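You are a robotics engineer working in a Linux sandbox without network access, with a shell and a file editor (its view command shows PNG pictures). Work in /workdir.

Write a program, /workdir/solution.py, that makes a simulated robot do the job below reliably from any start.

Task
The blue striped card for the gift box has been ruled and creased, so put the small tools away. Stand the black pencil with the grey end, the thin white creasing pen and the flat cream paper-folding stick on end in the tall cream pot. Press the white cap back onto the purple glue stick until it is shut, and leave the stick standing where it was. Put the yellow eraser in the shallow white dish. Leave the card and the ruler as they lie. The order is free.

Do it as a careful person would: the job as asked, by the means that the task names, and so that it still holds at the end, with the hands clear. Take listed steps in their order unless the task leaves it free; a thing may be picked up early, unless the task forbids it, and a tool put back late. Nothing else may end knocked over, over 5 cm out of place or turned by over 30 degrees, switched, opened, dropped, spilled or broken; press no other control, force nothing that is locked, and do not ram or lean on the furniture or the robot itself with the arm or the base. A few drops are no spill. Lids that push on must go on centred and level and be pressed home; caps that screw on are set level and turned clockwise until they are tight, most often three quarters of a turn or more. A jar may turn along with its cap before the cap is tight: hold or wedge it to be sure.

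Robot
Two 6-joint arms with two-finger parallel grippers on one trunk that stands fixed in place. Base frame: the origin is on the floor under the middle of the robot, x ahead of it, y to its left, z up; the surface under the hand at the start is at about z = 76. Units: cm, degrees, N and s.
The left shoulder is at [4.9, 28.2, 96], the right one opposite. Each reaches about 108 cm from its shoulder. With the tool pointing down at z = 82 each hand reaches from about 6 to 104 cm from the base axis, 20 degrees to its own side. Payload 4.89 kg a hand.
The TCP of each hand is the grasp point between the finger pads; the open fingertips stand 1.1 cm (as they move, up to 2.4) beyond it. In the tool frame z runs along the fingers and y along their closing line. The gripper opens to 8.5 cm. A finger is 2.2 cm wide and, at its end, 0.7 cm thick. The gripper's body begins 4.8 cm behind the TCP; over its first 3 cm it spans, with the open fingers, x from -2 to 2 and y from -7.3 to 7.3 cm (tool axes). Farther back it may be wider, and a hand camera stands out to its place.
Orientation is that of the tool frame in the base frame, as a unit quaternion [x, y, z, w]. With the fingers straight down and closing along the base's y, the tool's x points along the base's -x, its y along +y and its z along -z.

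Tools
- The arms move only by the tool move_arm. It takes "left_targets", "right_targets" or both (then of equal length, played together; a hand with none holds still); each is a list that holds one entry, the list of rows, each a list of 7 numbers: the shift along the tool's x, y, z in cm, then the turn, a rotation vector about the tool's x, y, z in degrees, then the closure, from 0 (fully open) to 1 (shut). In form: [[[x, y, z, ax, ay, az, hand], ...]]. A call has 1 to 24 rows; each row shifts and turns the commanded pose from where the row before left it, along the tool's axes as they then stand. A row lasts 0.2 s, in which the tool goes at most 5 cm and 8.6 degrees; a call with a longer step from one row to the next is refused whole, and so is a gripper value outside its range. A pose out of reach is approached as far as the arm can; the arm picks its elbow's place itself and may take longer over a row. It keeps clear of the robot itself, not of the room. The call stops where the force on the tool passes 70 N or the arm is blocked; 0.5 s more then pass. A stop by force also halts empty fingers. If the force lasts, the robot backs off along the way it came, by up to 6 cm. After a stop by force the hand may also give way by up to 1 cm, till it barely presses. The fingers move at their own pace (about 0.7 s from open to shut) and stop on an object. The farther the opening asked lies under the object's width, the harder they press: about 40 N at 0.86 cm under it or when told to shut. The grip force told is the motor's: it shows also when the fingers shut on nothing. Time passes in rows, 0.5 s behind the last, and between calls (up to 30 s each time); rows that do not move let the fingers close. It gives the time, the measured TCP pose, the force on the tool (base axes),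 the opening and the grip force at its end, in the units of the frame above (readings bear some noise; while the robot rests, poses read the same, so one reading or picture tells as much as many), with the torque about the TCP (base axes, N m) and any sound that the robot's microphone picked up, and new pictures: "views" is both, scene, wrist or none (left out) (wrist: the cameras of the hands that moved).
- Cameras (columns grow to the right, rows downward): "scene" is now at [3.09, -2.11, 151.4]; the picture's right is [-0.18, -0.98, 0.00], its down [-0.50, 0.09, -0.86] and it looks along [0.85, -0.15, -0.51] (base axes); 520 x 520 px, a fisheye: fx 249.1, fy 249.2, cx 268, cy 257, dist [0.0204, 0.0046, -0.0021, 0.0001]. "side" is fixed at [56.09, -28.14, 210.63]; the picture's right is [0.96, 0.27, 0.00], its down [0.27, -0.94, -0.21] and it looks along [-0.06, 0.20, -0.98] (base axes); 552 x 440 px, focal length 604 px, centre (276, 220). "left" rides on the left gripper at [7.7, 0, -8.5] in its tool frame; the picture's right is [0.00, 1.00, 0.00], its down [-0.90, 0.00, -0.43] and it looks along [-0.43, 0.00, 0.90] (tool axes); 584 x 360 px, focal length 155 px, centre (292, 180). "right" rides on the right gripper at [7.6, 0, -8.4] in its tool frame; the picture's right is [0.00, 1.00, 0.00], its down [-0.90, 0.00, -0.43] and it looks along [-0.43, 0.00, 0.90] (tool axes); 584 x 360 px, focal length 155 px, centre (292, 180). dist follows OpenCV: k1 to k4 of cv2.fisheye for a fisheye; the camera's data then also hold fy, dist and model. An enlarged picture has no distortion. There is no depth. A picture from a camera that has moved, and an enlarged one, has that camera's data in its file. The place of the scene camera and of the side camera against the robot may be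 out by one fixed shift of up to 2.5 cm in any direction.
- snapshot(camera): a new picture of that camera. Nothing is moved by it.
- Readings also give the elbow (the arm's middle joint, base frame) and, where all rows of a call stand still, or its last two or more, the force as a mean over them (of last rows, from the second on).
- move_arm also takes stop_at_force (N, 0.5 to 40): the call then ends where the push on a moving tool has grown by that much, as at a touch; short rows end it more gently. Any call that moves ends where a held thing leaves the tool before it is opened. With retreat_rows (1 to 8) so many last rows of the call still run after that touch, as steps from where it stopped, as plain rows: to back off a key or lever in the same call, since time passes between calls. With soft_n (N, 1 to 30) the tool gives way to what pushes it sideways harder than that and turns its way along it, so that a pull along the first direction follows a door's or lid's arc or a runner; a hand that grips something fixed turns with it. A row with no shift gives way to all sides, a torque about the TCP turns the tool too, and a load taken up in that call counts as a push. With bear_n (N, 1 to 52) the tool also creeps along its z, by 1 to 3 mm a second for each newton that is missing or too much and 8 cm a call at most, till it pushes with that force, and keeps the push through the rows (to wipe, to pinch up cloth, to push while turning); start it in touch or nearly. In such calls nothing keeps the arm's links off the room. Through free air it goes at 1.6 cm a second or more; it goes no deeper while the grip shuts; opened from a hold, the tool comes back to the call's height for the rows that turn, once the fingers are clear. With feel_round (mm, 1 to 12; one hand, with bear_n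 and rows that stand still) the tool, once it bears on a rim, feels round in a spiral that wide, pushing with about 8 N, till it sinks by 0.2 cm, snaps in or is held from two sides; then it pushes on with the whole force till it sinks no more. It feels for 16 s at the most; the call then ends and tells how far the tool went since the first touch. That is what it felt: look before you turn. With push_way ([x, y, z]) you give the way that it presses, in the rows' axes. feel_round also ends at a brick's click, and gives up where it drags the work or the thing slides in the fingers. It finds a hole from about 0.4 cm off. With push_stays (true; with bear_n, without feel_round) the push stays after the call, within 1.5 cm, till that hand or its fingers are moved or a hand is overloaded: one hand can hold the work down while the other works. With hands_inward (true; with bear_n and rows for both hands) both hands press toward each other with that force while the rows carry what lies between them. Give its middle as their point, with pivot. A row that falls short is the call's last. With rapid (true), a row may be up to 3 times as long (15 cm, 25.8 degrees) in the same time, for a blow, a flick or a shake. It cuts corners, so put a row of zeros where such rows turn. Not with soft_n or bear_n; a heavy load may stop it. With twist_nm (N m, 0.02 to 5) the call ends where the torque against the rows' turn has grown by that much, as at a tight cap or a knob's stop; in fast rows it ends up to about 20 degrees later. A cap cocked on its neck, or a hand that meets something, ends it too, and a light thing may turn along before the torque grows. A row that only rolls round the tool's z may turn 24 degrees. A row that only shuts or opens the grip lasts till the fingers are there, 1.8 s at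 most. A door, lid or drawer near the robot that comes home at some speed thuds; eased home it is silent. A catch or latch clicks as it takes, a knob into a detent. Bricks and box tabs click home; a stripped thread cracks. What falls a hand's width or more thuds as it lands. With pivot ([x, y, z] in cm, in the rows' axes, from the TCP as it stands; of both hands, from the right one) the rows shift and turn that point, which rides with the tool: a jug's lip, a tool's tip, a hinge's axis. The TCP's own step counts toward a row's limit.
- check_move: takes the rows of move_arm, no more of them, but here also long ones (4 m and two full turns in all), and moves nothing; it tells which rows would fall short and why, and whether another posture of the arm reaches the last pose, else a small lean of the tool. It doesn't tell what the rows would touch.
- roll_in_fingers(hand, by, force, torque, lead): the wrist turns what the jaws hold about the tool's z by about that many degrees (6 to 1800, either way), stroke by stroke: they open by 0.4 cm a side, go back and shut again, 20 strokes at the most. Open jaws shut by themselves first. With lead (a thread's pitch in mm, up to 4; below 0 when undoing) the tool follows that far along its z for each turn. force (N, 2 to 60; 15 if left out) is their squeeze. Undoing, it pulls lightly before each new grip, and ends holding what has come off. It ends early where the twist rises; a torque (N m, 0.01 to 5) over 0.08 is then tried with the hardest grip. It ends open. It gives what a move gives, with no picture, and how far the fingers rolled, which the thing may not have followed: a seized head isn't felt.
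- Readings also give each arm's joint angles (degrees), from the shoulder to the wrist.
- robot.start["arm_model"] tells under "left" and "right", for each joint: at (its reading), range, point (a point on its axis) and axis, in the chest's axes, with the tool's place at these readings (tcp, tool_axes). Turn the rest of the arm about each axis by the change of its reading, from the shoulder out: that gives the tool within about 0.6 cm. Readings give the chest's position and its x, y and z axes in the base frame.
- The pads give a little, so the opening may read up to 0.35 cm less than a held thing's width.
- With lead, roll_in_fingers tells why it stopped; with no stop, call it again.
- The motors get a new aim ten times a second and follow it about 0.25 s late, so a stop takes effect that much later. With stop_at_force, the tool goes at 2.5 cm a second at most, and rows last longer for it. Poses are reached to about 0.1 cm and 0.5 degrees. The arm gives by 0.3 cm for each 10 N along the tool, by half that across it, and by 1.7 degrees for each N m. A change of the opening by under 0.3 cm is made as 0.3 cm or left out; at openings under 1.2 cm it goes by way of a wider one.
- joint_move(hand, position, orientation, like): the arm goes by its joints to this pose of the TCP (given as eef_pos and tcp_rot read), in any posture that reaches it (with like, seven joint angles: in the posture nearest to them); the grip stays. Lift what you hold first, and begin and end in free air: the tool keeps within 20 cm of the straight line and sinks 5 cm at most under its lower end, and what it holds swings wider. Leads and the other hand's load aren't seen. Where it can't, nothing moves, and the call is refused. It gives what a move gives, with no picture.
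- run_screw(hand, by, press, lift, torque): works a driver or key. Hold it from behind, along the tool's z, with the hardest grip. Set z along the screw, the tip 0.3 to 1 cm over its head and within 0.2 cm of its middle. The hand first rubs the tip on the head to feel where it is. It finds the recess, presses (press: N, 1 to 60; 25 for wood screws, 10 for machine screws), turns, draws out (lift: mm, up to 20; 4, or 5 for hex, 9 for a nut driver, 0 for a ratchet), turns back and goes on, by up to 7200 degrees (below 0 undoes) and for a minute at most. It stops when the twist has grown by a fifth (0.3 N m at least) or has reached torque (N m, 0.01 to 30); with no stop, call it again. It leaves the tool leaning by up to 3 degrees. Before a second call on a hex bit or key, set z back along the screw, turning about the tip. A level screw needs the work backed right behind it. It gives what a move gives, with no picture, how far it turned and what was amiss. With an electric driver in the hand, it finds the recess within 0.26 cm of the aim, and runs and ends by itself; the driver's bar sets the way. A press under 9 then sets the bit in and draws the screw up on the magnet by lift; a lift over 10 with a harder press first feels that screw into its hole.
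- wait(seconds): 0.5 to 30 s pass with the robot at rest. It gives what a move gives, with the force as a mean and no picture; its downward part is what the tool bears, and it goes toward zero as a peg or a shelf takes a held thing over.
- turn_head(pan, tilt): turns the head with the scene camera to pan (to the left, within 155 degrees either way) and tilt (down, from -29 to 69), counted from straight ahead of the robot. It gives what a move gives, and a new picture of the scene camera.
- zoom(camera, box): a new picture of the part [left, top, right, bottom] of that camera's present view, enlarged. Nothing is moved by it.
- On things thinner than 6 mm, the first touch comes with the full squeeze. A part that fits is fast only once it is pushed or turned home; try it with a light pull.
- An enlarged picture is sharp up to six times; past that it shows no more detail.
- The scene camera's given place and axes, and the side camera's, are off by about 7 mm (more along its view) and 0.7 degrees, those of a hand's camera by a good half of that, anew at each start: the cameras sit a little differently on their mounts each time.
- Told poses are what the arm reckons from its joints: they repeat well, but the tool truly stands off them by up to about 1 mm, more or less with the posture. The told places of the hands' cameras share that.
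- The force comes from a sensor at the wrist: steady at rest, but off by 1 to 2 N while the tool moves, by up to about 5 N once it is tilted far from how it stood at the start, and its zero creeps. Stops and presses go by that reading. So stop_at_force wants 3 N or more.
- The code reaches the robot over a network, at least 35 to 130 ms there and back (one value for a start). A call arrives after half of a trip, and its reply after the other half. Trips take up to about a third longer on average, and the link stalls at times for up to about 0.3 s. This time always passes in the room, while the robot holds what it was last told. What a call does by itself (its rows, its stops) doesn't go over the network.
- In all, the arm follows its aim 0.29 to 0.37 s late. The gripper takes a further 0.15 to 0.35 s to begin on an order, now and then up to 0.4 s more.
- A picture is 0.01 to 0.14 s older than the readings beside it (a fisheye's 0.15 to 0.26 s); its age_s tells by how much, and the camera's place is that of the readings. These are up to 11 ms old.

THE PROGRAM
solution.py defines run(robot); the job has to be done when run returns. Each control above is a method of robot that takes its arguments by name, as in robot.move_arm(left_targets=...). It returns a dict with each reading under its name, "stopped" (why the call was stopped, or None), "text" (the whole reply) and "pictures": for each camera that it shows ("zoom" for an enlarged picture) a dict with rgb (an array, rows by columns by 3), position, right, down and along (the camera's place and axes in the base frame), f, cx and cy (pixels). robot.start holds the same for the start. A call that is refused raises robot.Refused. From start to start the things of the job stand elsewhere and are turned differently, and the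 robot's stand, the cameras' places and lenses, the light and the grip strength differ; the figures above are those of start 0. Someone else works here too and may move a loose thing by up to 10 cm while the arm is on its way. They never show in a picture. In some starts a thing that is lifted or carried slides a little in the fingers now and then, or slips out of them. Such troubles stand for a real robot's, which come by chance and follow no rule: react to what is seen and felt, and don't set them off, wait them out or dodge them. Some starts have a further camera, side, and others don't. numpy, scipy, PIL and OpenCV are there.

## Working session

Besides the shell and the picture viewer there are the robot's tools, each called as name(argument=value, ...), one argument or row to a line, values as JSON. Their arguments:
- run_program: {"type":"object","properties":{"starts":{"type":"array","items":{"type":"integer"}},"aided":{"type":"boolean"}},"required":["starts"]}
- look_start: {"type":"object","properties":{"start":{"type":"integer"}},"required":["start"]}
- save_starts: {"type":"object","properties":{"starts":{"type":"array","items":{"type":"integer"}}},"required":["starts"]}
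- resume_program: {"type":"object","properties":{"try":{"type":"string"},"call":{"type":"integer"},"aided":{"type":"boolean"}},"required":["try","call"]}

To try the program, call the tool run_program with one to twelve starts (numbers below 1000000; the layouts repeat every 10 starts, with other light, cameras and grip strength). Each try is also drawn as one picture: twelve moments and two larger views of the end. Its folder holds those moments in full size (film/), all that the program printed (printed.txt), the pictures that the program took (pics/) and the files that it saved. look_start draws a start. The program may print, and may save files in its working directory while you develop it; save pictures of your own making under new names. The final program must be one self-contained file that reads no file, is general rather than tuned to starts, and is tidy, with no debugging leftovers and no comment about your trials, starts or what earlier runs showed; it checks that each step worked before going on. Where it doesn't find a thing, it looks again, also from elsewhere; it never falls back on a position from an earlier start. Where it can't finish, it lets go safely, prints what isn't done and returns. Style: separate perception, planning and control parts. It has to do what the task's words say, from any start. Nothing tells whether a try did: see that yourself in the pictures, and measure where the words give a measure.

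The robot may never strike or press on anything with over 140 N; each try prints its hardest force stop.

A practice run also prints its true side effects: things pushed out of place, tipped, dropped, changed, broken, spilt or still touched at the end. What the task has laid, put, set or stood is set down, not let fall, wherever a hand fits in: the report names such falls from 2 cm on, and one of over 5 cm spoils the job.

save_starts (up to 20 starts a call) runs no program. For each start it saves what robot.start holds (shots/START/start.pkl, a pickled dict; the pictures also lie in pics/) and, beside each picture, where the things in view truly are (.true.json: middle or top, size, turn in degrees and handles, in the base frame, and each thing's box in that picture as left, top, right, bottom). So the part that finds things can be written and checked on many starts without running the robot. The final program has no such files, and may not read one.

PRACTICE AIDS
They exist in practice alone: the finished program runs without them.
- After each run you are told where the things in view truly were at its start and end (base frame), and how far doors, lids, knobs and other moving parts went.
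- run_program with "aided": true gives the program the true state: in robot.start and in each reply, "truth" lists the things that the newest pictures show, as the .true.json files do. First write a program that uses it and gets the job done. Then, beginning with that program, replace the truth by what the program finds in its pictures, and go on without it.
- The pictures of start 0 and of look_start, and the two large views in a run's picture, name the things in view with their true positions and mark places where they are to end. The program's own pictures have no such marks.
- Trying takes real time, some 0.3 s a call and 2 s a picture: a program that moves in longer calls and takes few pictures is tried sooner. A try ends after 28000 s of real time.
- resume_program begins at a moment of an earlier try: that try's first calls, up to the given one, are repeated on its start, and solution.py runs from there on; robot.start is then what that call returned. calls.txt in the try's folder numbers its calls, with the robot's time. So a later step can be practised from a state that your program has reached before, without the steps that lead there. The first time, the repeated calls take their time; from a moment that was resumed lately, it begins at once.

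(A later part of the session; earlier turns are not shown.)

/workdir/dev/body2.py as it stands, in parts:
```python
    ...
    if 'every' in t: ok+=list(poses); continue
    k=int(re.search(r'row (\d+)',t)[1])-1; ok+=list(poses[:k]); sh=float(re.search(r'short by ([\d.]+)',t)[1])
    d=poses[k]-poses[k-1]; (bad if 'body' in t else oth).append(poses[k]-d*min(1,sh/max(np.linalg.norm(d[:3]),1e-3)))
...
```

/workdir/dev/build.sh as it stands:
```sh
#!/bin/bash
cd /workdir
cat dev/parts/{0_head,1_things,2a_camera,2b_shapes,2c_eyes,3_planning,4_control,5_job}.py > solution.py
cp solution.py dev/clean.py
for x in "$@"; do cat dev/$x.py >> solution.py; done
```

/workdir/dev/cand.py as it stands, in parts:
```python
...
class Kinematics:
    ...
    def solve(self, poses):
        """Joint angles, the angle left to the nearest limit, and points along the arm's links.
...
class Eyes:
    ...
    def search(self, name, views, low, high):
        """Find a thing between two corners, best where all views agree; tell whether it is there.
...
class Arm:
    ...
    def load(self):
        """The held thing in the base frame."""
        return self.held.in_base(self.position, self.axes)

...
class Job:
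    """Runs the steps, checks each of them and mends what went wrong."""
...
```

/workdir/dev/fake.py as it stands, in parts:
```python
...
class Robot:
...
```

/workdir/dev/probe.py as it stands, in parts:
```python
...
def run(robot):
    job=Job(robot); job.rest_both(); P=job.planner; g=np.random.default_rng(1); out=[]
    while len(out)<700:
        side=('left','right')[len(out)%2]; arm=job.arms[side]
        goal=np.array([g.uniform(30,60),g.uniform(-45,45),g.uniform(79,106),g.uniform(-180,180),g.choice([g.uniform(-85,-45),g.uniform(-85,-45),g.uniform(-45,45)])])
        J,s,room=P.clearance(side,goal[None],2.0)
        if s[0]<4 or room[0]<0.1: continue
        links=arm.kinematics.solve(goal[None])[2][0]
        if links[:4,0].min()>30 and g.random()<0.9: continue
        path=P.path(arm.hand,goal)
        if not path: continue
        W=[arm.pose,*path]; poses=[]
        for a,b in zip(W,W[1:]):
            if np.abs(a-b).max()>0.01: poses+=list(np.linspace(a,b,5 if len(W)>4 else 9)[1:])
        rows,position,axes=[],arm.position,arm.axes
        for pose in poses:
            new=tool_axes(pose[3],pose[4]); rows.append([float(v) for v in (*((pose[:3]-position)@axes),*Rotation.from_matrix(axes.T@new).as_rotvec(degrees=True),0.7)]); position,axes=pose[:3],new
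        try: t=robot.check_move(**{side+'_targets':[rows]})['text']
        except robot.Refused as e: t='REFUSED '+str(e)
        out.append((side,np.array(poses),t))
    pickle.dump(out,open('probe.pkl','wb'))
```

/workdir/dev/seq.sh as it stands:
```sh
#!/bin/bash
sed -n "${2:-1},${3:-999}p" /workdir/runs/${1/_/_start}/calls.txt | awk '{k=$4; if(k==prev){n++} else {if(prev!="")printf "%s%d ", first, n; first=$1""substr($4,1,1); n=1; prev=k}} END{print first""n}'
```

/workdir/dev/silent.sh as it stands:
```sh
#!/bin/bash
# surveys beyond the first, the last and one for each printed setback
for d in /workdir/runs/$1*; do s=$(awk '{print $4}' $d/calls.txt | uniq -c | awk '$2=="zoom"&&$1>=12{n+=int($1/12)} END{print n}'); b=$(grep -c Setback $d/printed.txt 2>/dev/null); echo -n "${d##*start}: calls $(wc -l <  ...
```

```bash
cd /workdir/dev && cut -c1-230 f1.txt; echo ======; cut -c1-230 f2.txt
```

```text
0 LEFT [('cap', [77.0, -30.0], -1, [88.0, 23.0])] swings 0 {'cap: the cap does not go onto the glue stick.': 2}
1 LEFT [('cap', [80.0, -20.0], 1, [39.0, 18.0])] swings 0 {'cap: the cap does not go onto the glue stick.': 4}
2 LEFT [('cap', [74.0, -10.0], 1, [73.0, 2.0])] swings 0 {'cap: the cap does not go onto the glue stick.': 4}
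3 LEFT [('cap', [69.0, 16.0], 1, [43.0, -13.0])] swings 0 {'cap: the cap does not go onto the glue stick.': 4}
4 LEFT [('cap', [80.0, 37.0], 1, [67.0, 30.0])] swings 0 {'cap: the cap does not go onto the glue stick.': 4}
5 LEFT [('cap', [91.0, 30.0], 1, [92.0, 9.0])] swings 0 {}
6 LEFT [('cap', [91.0, 24.0], 1, [44.0, -41.0])] swings 0 {'cap: the cap does not go onto the glue stick.': 3}
7 LEFT [('cap', [61.0, -3.0], 1, [63.0, -20.0])] swings 0 {'cap: the cap does not go onto the glue stick.': 4}
8 LEFT [('cap', [48.0, 23.0], 1, [63.0, -25.0])] swings 0 {'cap: the cap does not go onto the glue stick.': 4}
9 LEFT [('cap', [83.0, 37.0], 1, [61.0, -5.0])] swings 0 {'cap: the cap does not go onto the glue stick.': 4}
10 LEFT [('cap', [78.0, 24.0], 1, [90.0, 24.0])] swings 0 {'cap: the cap does not go onto the glue stick.': 4}
11 LEFT [('cap', [52.0, -34.0], 1, [71.0, -14.0])] swings 0 {'cap: the cap does not go onto the glue stick.': 4}
12 LEFT [('cap', [51.0, -10.0], 1, [84.0, -45.0])] swings 0 {'cap: the cap does not go onto the glue stick.': 4}
13 LEFT [('cap', [61.0, 23.0], 1, [91.0, -21.0])] swings 1 {'cap: the cap does not go onto the glue stick.': 4}
14 LEFT [('cap', [73.0, 36.0], 1, [77.0, -12.0])] swings 0 {'cap: the cap does not go onto the glue stick.': 4}
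15 LEFT [('cap', [89.0, -43.0], 1, [91.0, 20.0])] swings 0 {'cap: the cap does not go onto the glue stick.': 3}
16 LEFT [('cap', [75.0, 35.0], 1, [81.0, -30.0])] swings 0 {'cap: the cap does not go onto the glue stick.': 3}
17 LEFT [('cap', [92.0, 24.0], 1, [38.0, -24.0])] swings 0 {'cap: the cap does not go onto the glue stick.': 4}
18 LEFT [('cap', [89.0, -43.0], 0, [44.0, -19.0])] swings 0 {'cap: the cap does not go onto the glue stick.': 2}
19 LEFT [('cap', [71.0, 14.0], 1, [87.0, 32.0])] swings 0 {'cap: the cap does not go onto the glue stick.': 4}
20 LEFT [('cap', [55.0, -38.0], 0, [62.0, 8.0])] swings 0 {'cap: the cap does not go onto the glue stick.': 2}
21 LEFT [('cap', [84.0, 13.0], 0, [74.0, -29.0])] swings 0 {'cap: the cap does not go onto the glue stick.': 3}
22 LEFT [('cap', [55.0, -27.0], 1, [68.0, 5.0])] swings 0 {'cap: the cap does not go onto the glue stick.': 4}
23 LEFT [('cap', [62.0, -20.0], 1, [63.0, -11.0])] swings 0 {'cap: the cap does not go onto the glue stick.': 4}
24 LEFT [('cap', [81.0, 5.0], 1, [82.0, 14.0])] swings 0 {'cap: the cap does not go onto the glue stick.': 4}
25 LEFT [('cap', [80.0, -33.0], 1, [49.0, 19.0])] swings 1 {'cap: the cap does not go onto the glue stick.': 4}
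26 LEFT [('cap', [48.0, -24.0], 0, [47.0, -3.0])] swings 0 {'cap: the cap does not go onto the glue stick.': 3}
27 LEFT [('cap', [54.0, -16.0], 1, [89.0, -12.0])] swings 0 {'cap: the cap does not go onto the glue stick.': 4, 'pen: the right hand has no way to where its load belongs.': 1}
28 LEFT [('cap', [90.0, -16.0], 1, [80.0, -18.0])] swings 0 {'cap: the cap does not go onto the glue stick.': 4}
29 LEFT [('cap', [72.0, -30.0], 1, [50.0, 20.0])] swings 0 {'cap: the cap does not go onto the glue stick.': 4}
30 LEFT [('cap', [63.0, 19.0], -1, [70.0, -24.0])] swings 0 {'cap: the cap does not go onto the glue stick.': 2}
31 LEFT [('cap', [49.0, -10.0], 1, [54.0, 4.0])] swings 0 {'cap: the cap does not go onto the glue stick.': 4}
32 LEFT [('cap', [87.0, -11.0], 1, [62.0, -19.0])] swings 0 {'cap: the cap does not go onto the glue stick.': 4}
33 LEFT [('cap', [56.0, -44.0], 1, [65.0, -25.0])] swings 0 {'cap: the cap does not go onto the glue stick.': 4}
34 LEFT [('cap', [85.0, 38.0], 1, [90.0, 31.0])] swings 0 {'cap: the cap does not go onto the glue stick.': 4}
35 LEFT [('cap', [37.0, -41.0], 0, [87.0, 22.0])] swings 0 {'cap: the cap does not go onto the glue stick.': 3}
36 LEFT [('cap', [88.0, -27.0], 1, [45.0, -18.0])] swings 0 {'cap: the cap does not go onto the glue stick.': 4}
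37 LEFT [('cap', [44.0, 14.0], 1, [43.0, 25.0])] swings 0 {'cap: the cap does not go onto the glue stick.': 4}
38 LEFT [('cap', [74.0, -12.0], 1, [64.0, -34.0])] swings 0 {'cap: the cap does not go onto the glue stick.': 4}
39 LEFT [('cap', [50.0, -26.0], 1, [74.0, 18.0])] swings 0 {'cap: the cap does not go onto the glue stick.': 4}
40 LEFT [('cap', [39.0, -41.0], 1, [77.0, -36.0])] swings 0 {'cap: the cap does not go onto the glue stick.': 4}
41 LEFT [('cap', [61.0, 4.0], 1, [71.0, 16.0])] swings 0 {'cap: the cap does not go onto the glue stick.': 4}
42 LEFT [('cap', [82.0, -8.0], 1, [62.0, -14.0])] swings 0 {'cap: the cap does not go onto the glue stick.': 4}
43 LEFT [('cap', [52.0, -10.0], 1, [62.0, 34.0])] swings 0 {'cap: the cap does not go onto the glue stick.': 4}
44 LEFT [('cap', [76.0, -43.0], 0, [71.0, 34.0])] swings 0 {'cap: the cap does not go onto the glue stick.': 2}
45 LEFT [('cap', [66.0, 35.0], 1, [74.0, 7.0])] swings 1 {'cap: the cap does not go onto the glue stick.': 4}
46 LEFT [('cap', [77.0, 19.0], 0, [78.0, 28.0])] swings 0 {'cap: the cap does not go onto the glue stick.': 2}
47 LEFT [('cap', [82.0, 6.0], 1, [47.0, 17.0])] swings 0 {'cap: the cap does not go onto the glue stick.': 4}
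48 LEFT [('cap', [58.0, -30.0], 1, [49.0, -36.0])] swings 0 {'cap: the cap does not go onto the glue stick.': 4}
49 LEFT [('cap', [77.0, 32.0], 1, [43.0, 29.0])] swings 0 {'cap: the cap does not go onto the glue stick.': 4}
50 [506.476       14.08749431] [583.8         28.37527107]
======
0 LEFT [('cap', [77.0, -30.0], -1, [88.0, 23.0])] swings 0 {'cap: the cap does not go onto the glue stick.': 2}
1 LEFT [('cap', [80.0, -20.0], 1, [39.0, 18.0])] swings 0 {'cap: the cap does not go onto the glue stick.': 4}
2 LEFT [('cap', [74.0, -10.0], 1, [73.0, 2.0])] swings 0 {'cap: the cap does not go onto the glue stick.': 4}
3 LEFT [('cap', [69.0, 16.0], 1, [43.0, -13.0])] swings 0 {'cap: the cap does not go onto the glue stick.': 4}
4 LEFT [('cap', [80.0, 37.0], 1, [67.0, 30.0])] swings 0 {'cap: the cap does not go onto the glue stick.': 4}
5 LEFT [('cap', [91.0, 30.0], 1, [92.0, 9.0])] swings 0 {}
6 LEFT [('cap', [91.0, 24.0], 1, [44.0, -41.0])] swings 0 {'cap: the cap does not go onto the glue stick.': 3}
7 LEFT [('cap', [61.0, -3.0], 1, [63.0, -20.0])] swings 0 {'cap: the cap does not go onto the glue stick.': 4}
8 LEFT [('cap', [48.0, 23.0], 1, [63.0, -25.0])] swings 0 {'cap: the cap does not go onto the glue stick.': 4}
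9 LEFT [('cap', [83.0, 37.0], 1, [61.0, -5.0])] swings 0 {'cap: the cap does not go onto the glue stick.': 4}
10 LEFT [('cap', [78.0, 24.0], 1, [90.0, 24.0])] swings 0 {'cap: the cap does not go onto the glue stick.': 4}
11 LEFT [('cap', [52.0, -34.0], 1, [71.0, -14.0])] swings 0 {'cap: the cap does not go onto the glue stick.': 4}
12 LEFT [('cap', [51.0, -10.0], 1, [84.0, -45.0])] swings 0 {'cap: the cap does not go onto the glue stick.': 4}
13 LEFT [('cap', [61.0, 23.0], 1, [91.0, -21.0])] swings 1 {'cap: the cap does not go onto the glue stick.': 4}
14 LEFT [('cap', [73.0, 36.0], 1, [77.0, -12.0])] swings 0 {'cap: the cap does not go onto the glue stick.': 4}
15 LEFT [('cap', [89.0, -43.0], 1, [91.0, 20.0])] swings 0 {'cap: the cap does not go onto the glue stick.': 3}
16 LEFT [('cap', [75.0, 35.0], 1, [81.0, -30.0])] swings 0 {'cap: the cap does not go onto the glue stick.': 3}
17 LEFT [('cap', [92.0, 24.0], 1, [38.0, -24.0])] swings 0 {'cap: the cap does not go onto the glue stick.': 4}
18 LEFT [('cap', [89.0, -43.0], 0, [44.0, -19.0])] swings 0 {'cap: the cap does not go onto the glue stick.': 2}
19 LEFT [('cap', [71.0, 14.0], 1, [87.0, 32.0])] swings 0 {'cap: the cap does not go onto the glue stick.': 4}
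20 LEFT [('cap', [55.0, -38.0], 0, [62.0, 8.0])] swings 0 {'cap: the cap does not go onto the glue stick.': 2}
21 LEFT [('cap', [84.0, 13.0], 0, [74.0, -29.0])] swings 0 {'cap: the cap does not go onto the glue stick.': 3}
22 LEFT [('cap', [55.0, -27.0], 1, [68.0, 5.0])] swings 0 {'cap: the cap does not go onto the glue stick.': 4}
23 LEFT [('cap', [62.0, -20.0], 1, [63.0, -11.0])] swings 0 {'cap: the cap does not go onto the glue stick.': 4}
24 LEFT [('cap', [81.0, 5.0], 1, [82.0, 14.0])] swings 0 {'cap: the cap does not go onto the glue stick.': 4}
25 LEFT [('cap', [80.0, -33.0], 1, [49.0, 19.0])] swings 1 {'cap: the cap does not go onto the glue stick.': 4}
26 LEFT [('cap', [48.0, -24.0], 0, [47.0, -3.0])] swings 0 {'cap: the cap does not go onto the glue stick.': 3}
27 LEFT [('cap', [54.0, -16.0], 1, [89.0, -12.0])] swings 0 {'cap: the cap does not go onto the glue stick.': 4, 'pen: the right hand has no way to where its load belongs.': 1}
28 LEFT [('cap', [90.0, -16.0], 1, [80.0, -18.0])] swings 0 {'cap: the cap does not go onto the glue stick.': 4}
29 LEFT [('cap', [72.0, -30.0], 1, [50.0, 20.0])] swings 0 {'cap: the cap does not go onto the glue stick.': 4}
30 LEFT [('cap', [63.0, 19.0], -1, [70.0, -24.0])] swings 0 {'cap: the cap does not go onto the glue stick.': 2}
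31 LEFT [('cap', [49.0, -10.0], 1, [54.0, 4.0])] swings 0 {'cap: the cap does not go onto the glue stick.': 4}
32 LEFT [('cap', [87.0, -11.0], 1, [62.0, -19.0])] swings 0 {'cap: the cap does not go onto the glue stick.': 4}
33 LEFT [('cap', [56.0, -44.0], 1, [65.0, -25.0])] swings 0 {'cap: the cap does not go onto the glue stick.': 4}
34 LEFT [('cap', [85.0, 38.0], 1, [90.0, 31.0])] swings 0 {'cap: the cap does not go onto the glue stick.': 4}
35 LEFT [('cap', [37.0, -41.0], 0, [87.0, 22.0])] swings 0 {'cap: the cap does not go onto the glue stick.': 3}
36 LEFT [('cap', [88.0, -27.0], 1, [45.0, -18.0])] swings 0 {'cap: the cap does not go onto the glue stick.': 4}
37 LEFT [('cap', [44.0, 14.0], 1, [43.0, 25.0])] swings 0 {'cap: the cap does not go onto the glue stick.': 4}
38 LEFT [('cap', [74.0, -12.0], 1, [64.0, -34.0])] swings 0 {'cap: the cap does not go onto the glue stick.': 4}
39 LEFT [('cap', [50.0, -26.0], 1, [74.0, 18.0])] swings 0 {'cap: the cap does not go onto the glue stick.': 4}
40 LEFT [('cap', [39.0, -41.0], 1, [77.0, -36.0])] swings 0 {'cap: the cap does not go onto the glue stick.': 4}
41 LEFT [('cap', [61.0, 4.0], 1, [71.0, 16.0])] swings 0 {'cap: the cap does not go onto the glue stick.': 4}
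42 LEFT [('cap', [82.0, -8.0], 1, [62.0, -14.0])] swings 0 {'cap: the cap does not go onto the glue stick.': 4}
43 LEFT [('cap', [52.0, -10.0], 1, [62.0, 34.0])] swings 0 {'cap: the cap does not go onto the glue stick.': 4}
44 LEFT [('cap', [76.0, -43.0], 0, [71.0, 34.0])] swings 0 {'cap: the cap does not go onto the glue stick.': 2}
45 LEFT [('cap', [66.0, 35.0], 1, [74.0, 7.0])] swings 1 {'cap: the cap does not go onto the glue stick.': 4}
46 LEFT [('cap', [77.0, 19.0], 0, [78.0, 28.0])] swings 0 {'cap: the cap does not go onto the glue stick.': 2}
47 LEFT [('cap', [82.0, 6.0], 1, [47.0, 17.0])] swings 0 {'cap: the cap does not go onto the glue stick.': 4}
48 LEFT [('cap', [58.0, -30.0], 1, [49.0, -36.0])] swings 0 {'cap: the cap does not go onto the glue stick.': 4}
49 LEFT [('cap', [77.0, 32.0], 1, [43.0, 29.0])] swings 0 {'cap: the cap does not go onto the glue stick.': 4}
50 [507.804       12.65771186] [584.          26.10273658]
```

```bash
cd /workdir/dev && sed -i 's/default_rng(1)/default_rng(2)/; s/g.uniform(30,60),g.uniform(-45,45)/g.uniform(30,60 if len(out)<600 else 100),g.uniform(-50,50)/; s/if links\[:4,0\].min()>30 and/if len(out)<600 and links[:4,0].min()>30 and/; s/len(out)<700/len(out)<1000/' probe.py && ./build.sh probe
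```

```text
(no output)
```

run_program(
  starts=[1],
  aided=true,
)

```text
start 1: the program ran to its end; ended at 123 s after 1004 calls; force stops 0; side effects: none; picture: runs/036_start1/film.png
truly, at the start (base frame, cm): graphite pencil middle [89.7, 9.3, 76.4], turned -60.0 degrees; brush pot middle [50.3, -13.2, 80.5], turned -79.0 degrees; creasing pen middle [75.2, -10.0, 76.5], turned 127.0 degrees; paper burnisher middle [77.6, -24.4, 76.3], turned 95.0 degrees; glue stick middle [43.4, -2.5, 79.7], turned -59.0 degrees; eraser middle [71.6, -28.5, 76.5], turned -144.0 degrees; bead dish middle [55.9, -41.8, 77.9], turned -54.0 degrees; gift tag middle [66.5, -45.5, 76.0], its own corners [[62.4, -42.0, 76.0], [61.7, -47.9, 76.0], [70.6, -49.0, 76.0], [71.3, -43.1, 76.0]], 100% lying open; ink pad lid middle [67.4, -58.0, 77.7], turned to -0.0 degrees (shut 0.0, open 150.0); star stamp middle [79.0, -48.0, 79.0], turned -98.0 degrees; gift tag middle [67.0, -36.0, 76.0], its own corners [[62.2, -33.4, 76.0], [62.8, -39.4, 76.0], [71.7, -38.6, 76.0], [71.2, -32.6, 76.0]], 100% lying open; ink pad middle [67.5, -58.0, 76.7], turned -90.0 degrees; wooden star middle [82.4, -38.0, 76.2], turned -90.0 degrees; gold paint pan middle [82.0, -58.0, 76.5], turned -90.0 degrees; glue stick cap middle [48.0, 0.0, 77.2], turned -90.0 degrees; glass middle [96.0, -50.0, 80.3], turned -90.0 degrees
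truly, at the end (base frame, cm): graphite pencil middle [89.7, 9.3, 76.4], turned -60.0 degrees; brush pot middle [50.3, -13.2, 80.5], turned -79.0 degrees; creasing pen middle [75.2, -10.0, 76.5], turned 127.0 degrees; paper burnisher middle [77.6, -24.4, 76.3], turned 95.0 degrees; glue stick middle [43.4, -2.5, 79.7], turned -59.0 degrees; eraser middle [71.6, -28.5, 76.5], turned -144.0 degrees; bead dish middle [55.9, -41.8, 77.9], turned -54.0 degrees
truly, parts that move: ink pad lid turns from 0 (shut) to 150 (open) degrees: -0 at the start, -0 to -0 on the way, -0 at the end
```

```bash
cd /workdir/dev && ./build.sh && export OMP_NUM_THREADS=1 OPENBLAS_NUM_THREADS=1 && python - <<'E'
from fake import *
import pickle,re,glob
np.set_printoptions(precision=1,suppress=True,linewidth=200)
O=pickle.load(open(glob.glob('/workdir/runs/036*/probe.pkl')[0],'rb'))
print(Counter(re.sub(r'[-\d.]+(, )?','',t)[:80] for _,_,t in O).most_common(12))
rb=Robot(); rb.T={}; j=S.Job(rb)
for side,poses,t in [o for o in O if 'every' not in o[2]][:15]:
    k=int(re.search(r'row (\d+)',t)[1])-1; J,s,L=j.arms[side].kinematics.solve(poses[k:k+1]); print(side,poses[k],J[0],s,L[0,1],t[t.find('('):][:80])
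E
```

```text
[('every row is in reach', 995), ("left hand would fall short: row  (row : the arm would meet the robot's body; sho", 2), ('left hand would fall short: row  (row : the arm would meet the other arm; short ', 2), ('right hand would fall short: row  (row : the arm would meet the other arm; short', 1)]
right [ 42.4  39.9 102.7  21.2 -81. ] [ 68.8  61.2  58.9 196.9 136.8   9.7] [27.1] [19.3 29.2 96.8] (row 8: the arm would meet the other arm; short by 4.1 cm and 3.0 degrees; no cl
left [ 33.6  40.6  97.  -66.6 -63.9] [ -74.8  -23.2  142.1   61.    55.9 -160.6] [4.6] [ 23.5  55.4 116.1] (row 12: the arm would meet the robot's body; short by 1.8 cm and 3.0 degrees; n
left [ 31.1  41.7  93.3 -86.3 -68. ] [ -67.4   -4.3  137.5   67.5   65.8 -169.5] [5.5] [ 28.1  60.3 111.5] (row 13: the arm would meet the robot's body; short by 3.4 cm and 0.0 degrees; a
left [ 30.4 -16.4  97.4  27.9 -62.6] [ 74.2  33.9  84.9  96.8 150.2 115. ] [14.4] [  8.9 -17.5 112.3] (row 8: the arm would meet the other arm; short by 1.2 cm and 1.0 degrees; no cl
left [ 33.  -42.   97.  -44.2 -66.1] [ 69.7  51.5  77.4 192.8 113.1  10.9] [32.7] [ 15.6 -22.4  97.8] (row 8: the arm would meet the other arm; short by 2.5 cm and 2.0 degrees; no cl
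```

```bash
cd /workdir/dev && ./build.sh && md5sum ../solution.py && grep -c "pickle\|probe" ../solution.py; cp ../solution.py final_v6.py; cp -r parts parts_v8
```

```text
250af24686a5eae40ef43551b2b7fc4e  ../solution.py
0
```

run_program(
  starts=[6000,6101,6202,6303,6404,6505,6606,6707,6808,6909],
)

```text
start 6000: the program ran to its end; ended at 330 s after 210 calls; force stops 0; side effects: none; picture: runs/037_start6000/film.png
truly, at the start (base frame, cm): graphite pencil middle [72.1, 27.5, 76.4], turned -134.0 degrees; brush pot middle [47.7, 2.2, 80.5], turned -115.0 degrees; creasing pen middle [81.0, -9.4, 76.5], turned -104.0 degrees; paper burnisher middle [70.7, -11.5, 76.3], turned 72.0 degrees; glue stick middle [40.9, -3.5, 79.7], turned 127.0 degrees; eraser middle [66.6, 2.6, 76.5], turned -148.0 degrees; bead dish middle [51.9, -30.7, 77.9], turned 5.0 degrees; glue stick cap middle [48.0, 10.0, 77.2], turned -90.0 degrees; gift tag middle [66.5, -35.5, 76.0], its own corners [[62.4, -32.0, 76.0], [61.7, -37.9, 76.0], [70.6, -39.0, 76.0], [71.3, -33.1, 76.0]], 100% lying open; gift tag middle [67.0, -26.0, 76.0], its own corners [[62.3, -23.4, 76.0], [62.8, -29.4, 76.0], [71.7, -28.6, 76.0], [71.2, -22.6, 76.0]], 100% lying open; ink pad lid middle [67.4, -48.0, 77.7], turned to -0.0 degrees (shut 0.0, open 150.0); star stamp middle [79.0, -38.0, 79.0], turned -98.0 degrees; ink pad middle [67.5, -48.0, 76.7], turned -90.0 degrees; striped card middle [77.5, 20.4, 76.0], its own corners [[62.5, 31.4, 76.0], [62.3, 10.0, 76.0], [92.0, 9.6, 76.0], [92.2, 31.1, 76.0]], 100% lying open; bonbon charm middle [70.4, 39.0, 76.3], turned -117.0 degrees; wooden star middle [82.4, -28.0, 76.2], turned -90.0 degrees
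truly, at the end (base frame, cm): graphite pencil middle [49.1, 3.8, 83.7], turned 171.0 degrees; brush pot middle [47.7, 2.2, 80.5], turned -115.0 degrees; creasing pen middle [48.9, 0.7, 83.0], turned -179.0 degrees; paper burnisher middle [48.8, 2.3, 82.9], turned -179.0 degrees; glue stick middle [40.9, -3.5, 79.7], turned 126.0 degrees; eraser middle [51.8, -30.6, 77.2], turned -150.0 degrees; bead dish middle [51.9, -30.7, 77.9], turned 5.0 degrees
truly, parts that move: ink pad lid turns from 0 (shut) to 150 (open) degrees: -0 at the start, -0 to -0 on the way, -0 at the end

start 6101: the program ran to its end; ended at 325 s after 204 calls; force stops 0; side effects: none; picture: runs/037_start6101/film.png
truly, at the start (base frame, cm): graphite pencil middle [89.7, 9.3, 76.4], turned -60.0 degrees; brush pot middle [50.3, -13.2, 80.5], turned -79.0 degrees; creasing pen middle [75.2, -10.0, 76.5], turned 127.0 degrees; paper burnisher middle [77.6, -24.4, 76.3], turned 95.0 degrees; glue stick middle [43.4, -2.5, 79.7], turned -59.0 degrees; eraser middle [71.6, -28.5, 76.5], turned -144.0 degrees; bead dish middle [55.9, -41.8, 77.9], turned -54.0 degrees; gift tag middle [67.0, -36.0, 76.0], its own corners [[62.2, -33.4, 76.0], [62.8, -39.4, 76.0], [71.7, -38.6, 76.0], [71.2, -32.6, 76.0]], 100% lying open; gift tag middle [66.5, -45.5, 76.0], its own corners [[62.4, -42.0, 76.0], [61.7, -47.9, 76.0], [70.6, -49.0, 76.0], [71.3, -43.1, 76.0]], 100% lying open; ink pad lid middle [67.4, -58.0, 77.7], turned to -0.0 degrees (shut 0.0, open 150.0); ink pad middle [67.5, -58.0, 76.7], turned -90.0 degrees; star stamp middle [79.0, -48.0, 79.0], turned -98.0 degrees; glue stick cap middle [48.0, 0.0, 77.2], turned -90.0 degrees; wooden star middle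 [82.4, -38.0, 76.2], turned -90.0 degrees
truly, at the end (base frame, cm): graphite pencil middle [52.2, -14.2, 83.7], turned 96.0 degrees; brush pot middle [50.3, -13.2, 80.5], turned -79.0 degrees; creasing pen middle [49.1, -14.8, 83.0], turned 119.0 degrees; paper burnisher middle [50.7, -14.2, 82.8], turned 105.0 degrees; glue stick middle [43.4, -2.5, 79.7], turned -62.0 degrees; eraser middle [56.2, -42.0, 77.2], turned -150.0 degrees; bead dish middle [55.9, -41.8, 77.9], turned -54.0 degrees
truly, parts that move: ink pad lid turns from 0 (shut) to 150 (open) degrees: -0 at the start, -0 to -0 on the way, -0 at the end

start 6202: the program ran to its end; ended at 328 s after 209 calls; force stops 0; side effects: none; picture: runs/037_start6202/film.png
truly, at the start (base frame, cm): graphite pencil middle [69.1, 11.5, 76.4], turned -179.0 degrees; brush pot middle [44.4, 3.3, 80.5], turned 15.0 degrees; creasing pen middle [66.5, -18.2, 76.5], turned 0.0 degrees; paper burnisher middle [75.0, -25.8, 76.3], turned -153.0 degrees; glue stick middle [66.1, 16.1, 79.7], turned -162.0 degrees; eraser middle [78.3, -5.8, 76.5], turned -88.0 degrees; bead dish middle [62.3, -38.1, 77.9], turned 15.0 degrees; glue stick cap middle [53.0, 0.0, 77.2], turned -90.0 degrees; gift tag middle [72.0, -36.0, 76.0], its own corners [[67.2, -33.4, 76.0], [67.8, -39.4, 76.0], [76.7, -38.6, 76.0], [76.2, -32.6, 76.0]], 100% lying open
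truly, at the end (base frame, cm): graphite pencil middle [46.0, 2.1, 83.6], turned -166.0 degrees; brush pot middle [44.4, 3.3, 80.5], turned 15.0 degrees; creasing pen middle [45.3, 4.9, 83.0], turned -176.0 degrees; paper burnisher middle [45.5, 3.4, 82.8], turned -168.0 degrees; glue stick middle [66.2, 16.2, 79.7], turned -162.0 degrees; eraser middle [61.9, -37.9, 77.2], turned -90.0 degrees; bead dish middle [62.3, -38.1, 77.9], turned 15.0 degrees
truly, parts that move: ink pad lid turns from 0 (shut) to 150 (open) degrees: -0 at the start, -0 to -0 on the way, -0 at the end

start 6303: the program ran to its end; ended at 332 s after 208 calls; force stops 0; side effects: none; picture: runs/037_start6303/film.png
truly, at the start (base frame, cm): graphite pencil middle [76.5, 29.2, 76.4], turned 158.0 degrees; brush pot middle [50.1, -4.9, 80.5], turned -156.0 degrees; creasing pen middle [64.8, -13.9, 76.5], turned -45.0 degrees; paper burnisher middle [70.3, 6.3, 76.3], turned 11.0 degrees; glue stick middle [55.5, 21.1, 79.7], turned -47.0 degrees; eraser middle [88.9, -8.7, 76.5], turned 43.0 degrees; bead dish middle [53.1, -36.3, 77.9], turned 126.0 degrees; glue stick cap middle [48.0, 10.0, 77.2], turned -90.0 degrees; striped card middle [77.5, 20.5, 76.0], its own corners [[62.5, 31.4, 76.0], [62.3, 10.0, 76.0], [92.0, 9.6, 76.0], [92.2, 31.1, 76.0]], 100% lying open; bonbon charm middle [70.4, 39.0, 76.3], turned -117.0 degrees; gift tag middle [67.0, -26.0, 76.0], its own corners [[62.3, -23.4, 76.0], [62.8, -29.4, 76.0], [71.7, -28.6, 76.0], [71.2, -22.6, 76.0]], 100% lying open
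truly, at the end (base frame, cm): graphite pencil middle [51.2, -6.5, 83.6], turned 177.0 degrees; brush pot middle [50.1, -4.9, 80.5], turned -156.0 degrees; creasing pen middle [51.2, -3.5, 82.9], turned -8.0 degrees; paper burnisher middle [51.2, -5.1, 82.9], turned -7.0 degrees; glue stick middle [55.5, 21.1, 79.7], turned -46.0 degrees; eraser middle [53.2, -36.2, 77.2], turned 45.0 degrees; bead dish middle [53.1, -36.3, 77.9], turned 126.0 degrees
truly, parts that move: ink pad lid turns from 0 (shut) to 150 (open) degrees: -0 at the start, -0 to -0 on the way, -0 at the end

start 6404: the program ran to its end; ended at 351 s after 221 calls; force stops 0; side effects: none; picture: runs/037_start6404/film.png
truly, at the start (base frame, cm): graphite pencil middle [79.6, 11.2, 76.4], turned 147.0 degrees; brush pot middle [54.9, 9.3, 80.5], turned 45.0 degrees; creasing pen middle [72.7, -13.8, 76.5], turned 173.0 degrees; paper burnisher middle [73.0, -21.0, 76.3], turned 25.0 degrees; glue stick middle [65.9, 1.1, 79.7], turned 112.0 degrees; eraser middle [86.0, -16.3, 76.5], turned -42.0 degrees; bead dish middle [42.6, -26.5, 77.9], turned 47.0 degrees; gift tag middle [67.0, -31.0, 76.0], its own corners [[62.2, -28.4, 76.0], [62.8, -34.4, 76.0], [71.7, -33.6, 76.0], [71.2, -27.6, 76.0]], 100% lying open; gift tag middle [66.5, -40.5, 76.0], its own corners [[62.4, -37.0, 76.0], [61.7, -42.9, 76.0], [70.6, -44.0, 76.0], [71.3, -38.1, 76.0]], 100% lying open; glue stick cap middle [48.0, 5.0, 77.2], turned -90.0 degrees; wooden star middle [82.4, -33.0, 76.2], turned -90.0 degrees; star stamp middle [79.0, -43.0, 79.0], turned -98.0 degrees
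truly, at the end (base frame, cm): graphite pencil middle [54.4, 7.7, 83.4], turned -144.0 degrees; brush pot middle [54.9, 9.3, 80.5], turned 45.0 degrees; creasing pen middle [53.8, 8.6, 82.6], turned -28.0 degrees; paper burnisher middle [55.6, 10.2, 82.9], turned -150.0 degrees; glue stick middle [66.0, 1.1, 79.7], turned 114.0 degrees; eraser middle [42.3, -26.1, 77.4], turned -30.0 degrees; bead dish middle [42.6, -26.5, 77.9], turned 47.0 degrees
truly, parts that move: ink pad lid turns from 0 (shut) to 150 (open) degrees: -0 at the start, -0 to -0 on the way, -0 at the end

start 6505: the program ran to its end; ended at 326 s after 216 calls; force stops 0; side effects: none; picture: runs/037_start6505/film.png
truly, at the start (base frame, cm): graphite pencil middle [74.1, 15.9, 76.4], turned 157.0 degrees; brush pot middle [66.2, -24.9, 80.5], turned 78.0 degrees; creasing pen middle [75.2, -36.2, 76.5], turned -80.0 degrees; paper burnisher middle [75.7, -11.2, 76.3], turned -160.0 degrees; glue stick middle [61.1, -2.5, 79.7], turned -138.0 degrees; eraser middle [65.9, -9.5, 76.5], turned 75.0 degrees; bead dish middle [41.7, -13.1, 77.9], turned -38.0 degrees; glue stick cap middle [48.0, 0.0, 77.2], turned -90.0 degrees; gift tag middle [67.0, -36.0, 76.0], its own corners [[62.2, -33.4, 76.0], [62.8, -39.4, 76.0], [71.7, -38.6, 76.0], [71.2, -32.6, 76.0]], 100% lying open; gift tag middle [66.5, -45.5, 76.0], its own corners [[62.4, -42.0, 76.0], [61.7, -47.9, 76.0], [70.6, -49.0, 76.0], [71.3, -43.1, 76.0]], 100% lying open; striped card middle [77.5, 10.4, 76.0], its own corners [[62.5, 21.4, 76.0], [62.3, 0.0, 76.0], [92.0, -0.4, 76.0], [92.2, 21.1, 76.0]], 100% lying open; bonbon charm middle [70.4, 29.0, 76.3], turned -117.0 degrees; star stamp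 middle [79.0, -48.0, 79.0], turned -98.0 degrees; wooden star middle [82.4, -38.0, 76.2], turned -90.0 degrees; ink pad lid middle [67.4, -58.0, 77.7], turned to -0.0 degrees (shut 0.0, open 150.0); ink pad middle [67.5, -58.0, 76.7], turned -90.0 degrees
truly, at the end (base frame, cm): graphite pencil middle [68.0, -23.8, 83.6], turned 152.0 degrees; brush pot middle [66.2, -24.9, 80.5], turned 78.0 degrees; creasing pen middle [66.7, -26.4, 82.9], turned -19.0 degrees; paper burnisher middle [67.3, -25.0, 82.9], turned 157.0 degrees; glue stick middle [61.3, -2.4, 79.7], turned -135.0 degrees; eraser middle [41.7, -13.0, 77.2], turned 75.0 degrees; bead dish middle [41.7, -13.1, 77.9], turned -38.0 degrees
truly, parts that move: ink pad lid turns from 0 (shut) to 150 (open) degrees: -0 at the start, -0 to -0 on the way, -0 at the end

start 6606: the program ran to its end; ended at 362 s after 230 calls; force stops 0; side effects: none; picture: runs/037_start6606/film.png
truly, at the start (base frame, cm): graphite pencil middle [69.9, 15.9, 76.4], turned 106.0 degrees; brush pot middle [53.9, 12.3, 80.5], turned 102.0 degrees; creasing pen middle [69.6, -15.8, 76.5], turned 40.0 degrees; paper burnisher middle [73.7, -2.6, 76.3], turned -36.0 degrees; glue stick middle [37.2, 14.9, 79.7], turned 36.0 degrees; eraser middle [84.1, -32.0, 76.5], turned -101.0 degrees; bead dish middle [56.0, -8.4, 77.9], turned 3.0 degrees; gift tag middle [62.0, -31.0, 76.0], its own corners [[57.2, -28.4, 76.0], [57.8, -34.4, 76.0], [66.7, -33.6, 76.0], [66.2, -27.6, 76.0]], 100% lying open; bonbon charm middle [65.4, 34.0, 76.3], turned -117.0 degrees; striped card middle [72.5, 15.4, 76.0], its own corners [[57.5, 26.4, 76.0], [57.3, 5.0, 76.0], [87.0, 4.6, 76.0], [87.2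, 26.1, 76.0]], 100% lying open; gift tag middle [61.5, -40.5, 76.0], its own corners [[57.4, -37.0, 76.0], [56.7, -42.9, 76.0], [65.6, -44.0, 76.0], [66.3, -38.1, 76.0]], 100% lying open; wooden star middle [77.4, -33.0, 76.2], turned -90.0 degrees; star stamp middle [74.0, -43.0, 79.0], turned -98.0 degrees; ink pad lid middle [62.4, -53.0, 77.7], turned to -0.0 degrees (shut 0.0, open 150.0); navy pencil middle [87.8, 40.6, 76.3], turned -151.0 degrees; ink pad middle [62.5, -53.0, 76.7], turned -90.0 degrees
truly, at the end (base frame, cm): graphite pencil middle [54.1, 14.2, 83.5], turned -154.0 degrees; brush pot middle [53.9, 12.3, 80.5], turned 102.0 degrees; creasing pen middle [56.0, 11.7, 83.1], turned -134.0 degrees; paper burnisher middle [55.1, 13.1, 83.1], turned 30.0 degrees; glue stick middle [37.3, 14.8, 79.7], turned 36.0 degrees; eraser middle [56.4, -8.6, 77.2], turned -105.0 degrees; bead dish middle [56.0, -8.4, 77.9], turned 3.0 degrees
truly, parts that move: ink pad lid turns from 0 (shut) to 150 (open) degrees: -0 at the start, -0 to -0 on the way, -0 at the end

start 6707: the program ran to its end; ended at 397 s after 242 calls; force stops 0; side effects: none; picture: runs/037_start6707/film.png
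truly, at the start (base frame, cm): graphite pencil middle [81.7, 7.0, 76.4], turned -158.0 degrees; brush pot middle [40.9, -2.7, 80.5], turned -136.0 degrees; creasing pen middle [54.9, -6.6, 76.5], turned -69.0 degrees; paper burnisher middle [57.1, -22.7, 76.3], turned -160.0 degrees; glue stick middle [41.2, 34.7, 79.7], turned 105.0 degrees; eraser middle [77.1, -21.3, 76.5], turned 97.0 degrees; bead dish middle [42.4, -26.1, 77.9], turned 172.0 degrees; gift tag middle [62.0, -31.0, 76.0], its own corners [[57.2, -28.4, 76.0], [57.8, -34.4, 76.0], [66.7, -33.6, 76.0], [66.2, -27.6, 76.0]], 100% lying open; glue stick cap middle [43.0, 5.0, 77.2], turned -90.0 degrees; gift tag middle [61.5, -40.5, 76.0], its own corners [[57.4, -37.0, 76.0], [56.7, -42.9, 76.0], [65.6, -44.0, 76.0], [66.3, -38.1, 76.0]], 100% lying open; striped card middle [72.5, 15.4, 76.0], its own corners [[57.5, 26.4, 76.0], [57.3, 5.0, 76.0], [87.0, 4.6, 76.0], [87.2, 26.1, 76.0]], 100% lying open; bonbon charm middle [65.4, 34.0, 76.3], turned -117.0 degrees; star stamp middle [74.0, -43.0, 79.0], turned -98.0 degrees; wooden star middle [77.4, -33.0, 76.2], turned -90.0 degrees; ink pad lid middle [62.4, -53.0, 77.7], turned to -0.0 degrees (shut 0.0, open 150.0); ink pad middle [62.5, -53.0, 76.7], turned -90.0 degrees
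truly, at the end (base frame, cm): graphite pencil middle [41.9, -4.6, 83.8], turned -8.0 degrees; brush pot middle [40.9, -2.7, 80.5], turned -136.0 degrees; creasing pen middle [41.0, -1.3, 83.2], turned 65.0 degrees; paper burnisher middle [41.9, -3.2, 82.9], turned 166.0 degrees; glue stick middle [41.2, 34.8, 79.7], turned 105.0 degrees; eraser middle [42.4, -26.1, 77.2], turned 105.0 degrees; bead dish middle [42.4, -26.1, 77.9], turned 172.0 degrees; glue stick cap middle [41.2, 34.8, 83.1], turned -75.0 degrees
truly, parts that move: ink pad lid turns from 0 (shut) to 150 (open) degrees: -0 at the start, -0 to -0 on the way, -0 at the end; spare drawer slides from 0 (shut) to 90 (open) mm: 0 at the start, 0 to 0 on the way, 0 at the end
Setback with the folding stick: the right arm stopped: stopped in row 3 (right hand): the held thing left the tool; the commanded pose is now the measured one.

start 6808: the program ran to its end; ended at 327 s after 206 calls; force stops 0; side effects: none; picture: runs/037_start6808/film.png
truly, at the start (base frame, cm): graphite pencil middle [66.0, 22.8, 76.4], turned 170.0 degrees; brush pot middle [47.9, -6.8, 80.5], turned 55.0 degrees; creasing pen middle [64.3, -5.4, 76.5], turned -101.0 degrees; paper burnisher middle [74.2, -17.7, 76.3], turned 85.0 degrees; glue stick middle [42.7, 29.3, 79.7], turned 169.0 degrees; eraser middle [71.0, 6.3, 76.5], turned -15.0 degrees; bead dish middle [42.0, -32.8, 77.9], turned 151.0 degrees; bonbon charm middle [70.4, 39.0, 76.3], turned -117.0 degrees; gift tag middle [67.0, -26.0, 76.0], its own corners [[62.3, -23.4, 76.0], [62.8, -29.4, 76.0], [71.7, -28.6, 76.0], [71.2, -22.6, 76.0]], 100% lying open; striped card middle [77.5, 20.4, 76.0], its own corners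 [[62.5, 31.4, 76.0], [62.3, 10.0, 76.0], [92.0, 9.6, 76.0], [92.2, 31.1, 76.0]], 100% lying open; gift tag middle [66.5, -35.5, 76.0], its own corners [[62.4, -32.0, 76.0], [61.7, -37.9, 76.0], [70.6, -39.0, 76.0], [71.3, -33.1, 76.0]], 100% lying open; glue stick cap middle [48.0, 10.0, 77.2], turned -90.0 degrees; red paper middle [71.0, 60.0, 76.0], its own corners [[63.0, 66.9, 76.0], [64.1, 52.0, 76.0], [79.0, 53.0, 76.0], [78.0, 68.0, 76.0]], 100% lying open; ink pad lid middle [67.4, -48.0, 77.7], turned to -0.0 degrees (shut 0.0, open 150.0); star stamp middle [79.0, -38.0, 79.0], turned -98.0 degrees
truly, at the end (base frame, cm): graphite pencil middle [46.8, -8.3, 83.4], turned 106.0 degrees; brush pot middle [47.9, -6.8, 80.5], turned 55.0 degrees; creasing pen middle [49.5, -7.6, 83.0], turned 103.0 degrees; paper burnisher middle [48.2, -7.9, 82.9], turned -75.0 degrees; glue stick middle [42.6, 29.4, 79.7], turned 168.0 degrees; eraser middle [41.9, -32.6, 77.2], turned -15.0 degrees; bead dish middle [42.0, -32.8, 77.9], turned 151.0 degrees; glue stick cap middle [42.6, 29.4, 83.1], turned -136.0 degrees
truly, parts that move: ink pad lid turns from 0 (shut) to 150 (open) degrees: -0 at the start, -0 to -0 on the way, -0 at the end

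start 6909: the program ran to its end; ended at 343 s after 208 calls; force stops 0; side effects: none; picture: runs/037_start6909/film.png
truly, at the start (base frame, cm): graphite pencil middle [64.8, 0.5, 76.4], turned 4.0 degrees; brush pot middle [43.3, -33.4, 80.5], turned -141.0 degrees; creasing pen middle [64.7, -11.6, 76.5], turned -63.0 degrees; paper burnisher middle [71.9, -23.0, 76.3], turned -82.0 degrees; glue stick middle [56.0, 6.9, 79.7], turned 167.0 degrees; eraser middle [69.5, -34.0, 76.5], turned -112.0 degrees; bead dish middle [38.0, -16.2, 77.9], turned -98.0 degrees; gift tag middle [62.0, -36.0, 76.0], its own corners [[57.2, -33.4, 76.0], [57.8, -39.4, 76.0], [66.7, -38.6, 76.0], [66.2, -32.6, 76.0]], 100% lying open; gift tag middle [61.5, -45.5, 76.0], its own corners [[57.4, -42.0, 76.0], [56.7, -47.9, 76.0], [65.6, -49.0, 76.0], [66.3, -43.1, 76.0]], 100% lying open; ink pad lid middle [62.4, -58.0, 77.7], turned to -0.0 degrees (shut 0.0, open 150.0); ink pad middle [62.5, -58.0, 76.7], turned -90.0 degrees; star stamp middle [74.0, -48.0, 79.0], turned -98.0 degrees; wooden star middle [77.4, -38.0, 76.2], turned -90.0 degrees; glue stick cap middle [43.0, 0.0, 77.2], turned -90.0 degrees; gold paint pan middle [77.0, -58.0, 76.5], turned -90.0 degrees
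truly, at the end (base frame, cm): graphite pencil middle [44.1, -35.4, 83.9], turned -126.0 degrees; brush pot middle [43.3, -33.4, 80.5], turned -141.0 degrees; creasing pen middle [41.3, -33.9, 83.1], turned 73.0 degrees; paper burnisher middle [43.0, -34.5, 82.9], turned -120.0 degrees; glue stick middle [56.0, 7.0, 79.7], turned 169.0 degrees; eraser middle [38.1, -16.0, 77.2], turned -120.0 degrees; bead dish middle [38.0, -16.2, 77.9], turned -98.0 degrees
truly, parts that move: ink pad lid turns from 0 (shut) to 150 (open) degrees: -0 at the start, -0 to -0 on the way, -0 at the end
```

```bash
cd /workdir/dev && export OMP_NUM_THREADS=1 OPENBLAS_NUM_THREADS=1 && ./silent.sh 037; ./seq.sh 037_6707 80 150; grep -l "Not done\|Giving" ../runs/037*/printed.txt; python capcheck.py 037; md5sum ../solution.py; python - <<'E'
import ast,re
s=open('/workdir/solution.py').read(); t=ast.parse(s)
names=[n.name for n in ast.walk(t) if isinstance(n,(ast.FunctionDef,ast.ClassDef))]+[x.id for n in t.body if isinstance(n,ast.Assign) for x in n.targets if isinstance(x,ast.Name)]+[a.asname or a.name for n in t.body if isinstance(n,(ast.Import,ast.ImportFrom)) for a in n.names]
print('unused',[n for n in set(names) if len(re.findall(r'\b'+n+r'\b',s))<2 and n[:2]!='__'], 'files/truth',re.findall(r'open\(|truth|pickle|imwrite|imread|np\.load|np\.save',s), 'lines',s.count('\n'), 'max col',max(map(len,s.splitlines())))
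E
```

```text
6000: calls 210 setbacks 0 extra 0; 6101: calls 204 setbacks 0 extra 0; 6202: calls 209 setbacks 0 extra 0; 6303: calls 208 setbacks 0 extra 0; 6404: calls 221 setbacks 0 extra 0; 6505: calls 216 setbacks 0 extra 0; 6606: calls 230 setbacks 0 extra 0; 6707: calls 242 setbacks 1 extra 0; 6808: calls 206 setbacks 0 extra 0; 6909: calls 208 setbacks 0 extra 0; 
80z1 81m2 83z1 84m1 85z2 87m1 88z2 90m1 91z3 94m13 107z12 119m2 121z2 123m1 124z2 126m1 127z3 130m6 136z4 140m1 141z3 144m1 145z1 146m2 148z1 149m2
['6000 z83.05 0.5', '6101 z82.92 0.8', '6202 z83.05 0.6', '6303 z83.07 0.7', '6404 z83.16 0.7', '6505 z83.65 0.7', '6606 z83.00 0.8', '6707 z82.79 0.8', '6808 z82.81 0.8', '6909 z83.08 0.8']
['6000 z82.97 0.7', '6101 z82.91 0.7', '6202 z83.14 0.6', '6303 z83.11 0.6', '6404 z83.07 0.7', '6505 z82.98 0.8', '6606 z83.05 0.6', '6707 z82.96 0.7', '6808 z83.04 0.7', '6909 z82.91 0.7']
250af24686a5eae40ef43551b2b7fc4e  ../solution.py
unused [] files/truth [] lines 1917 max col 120
```

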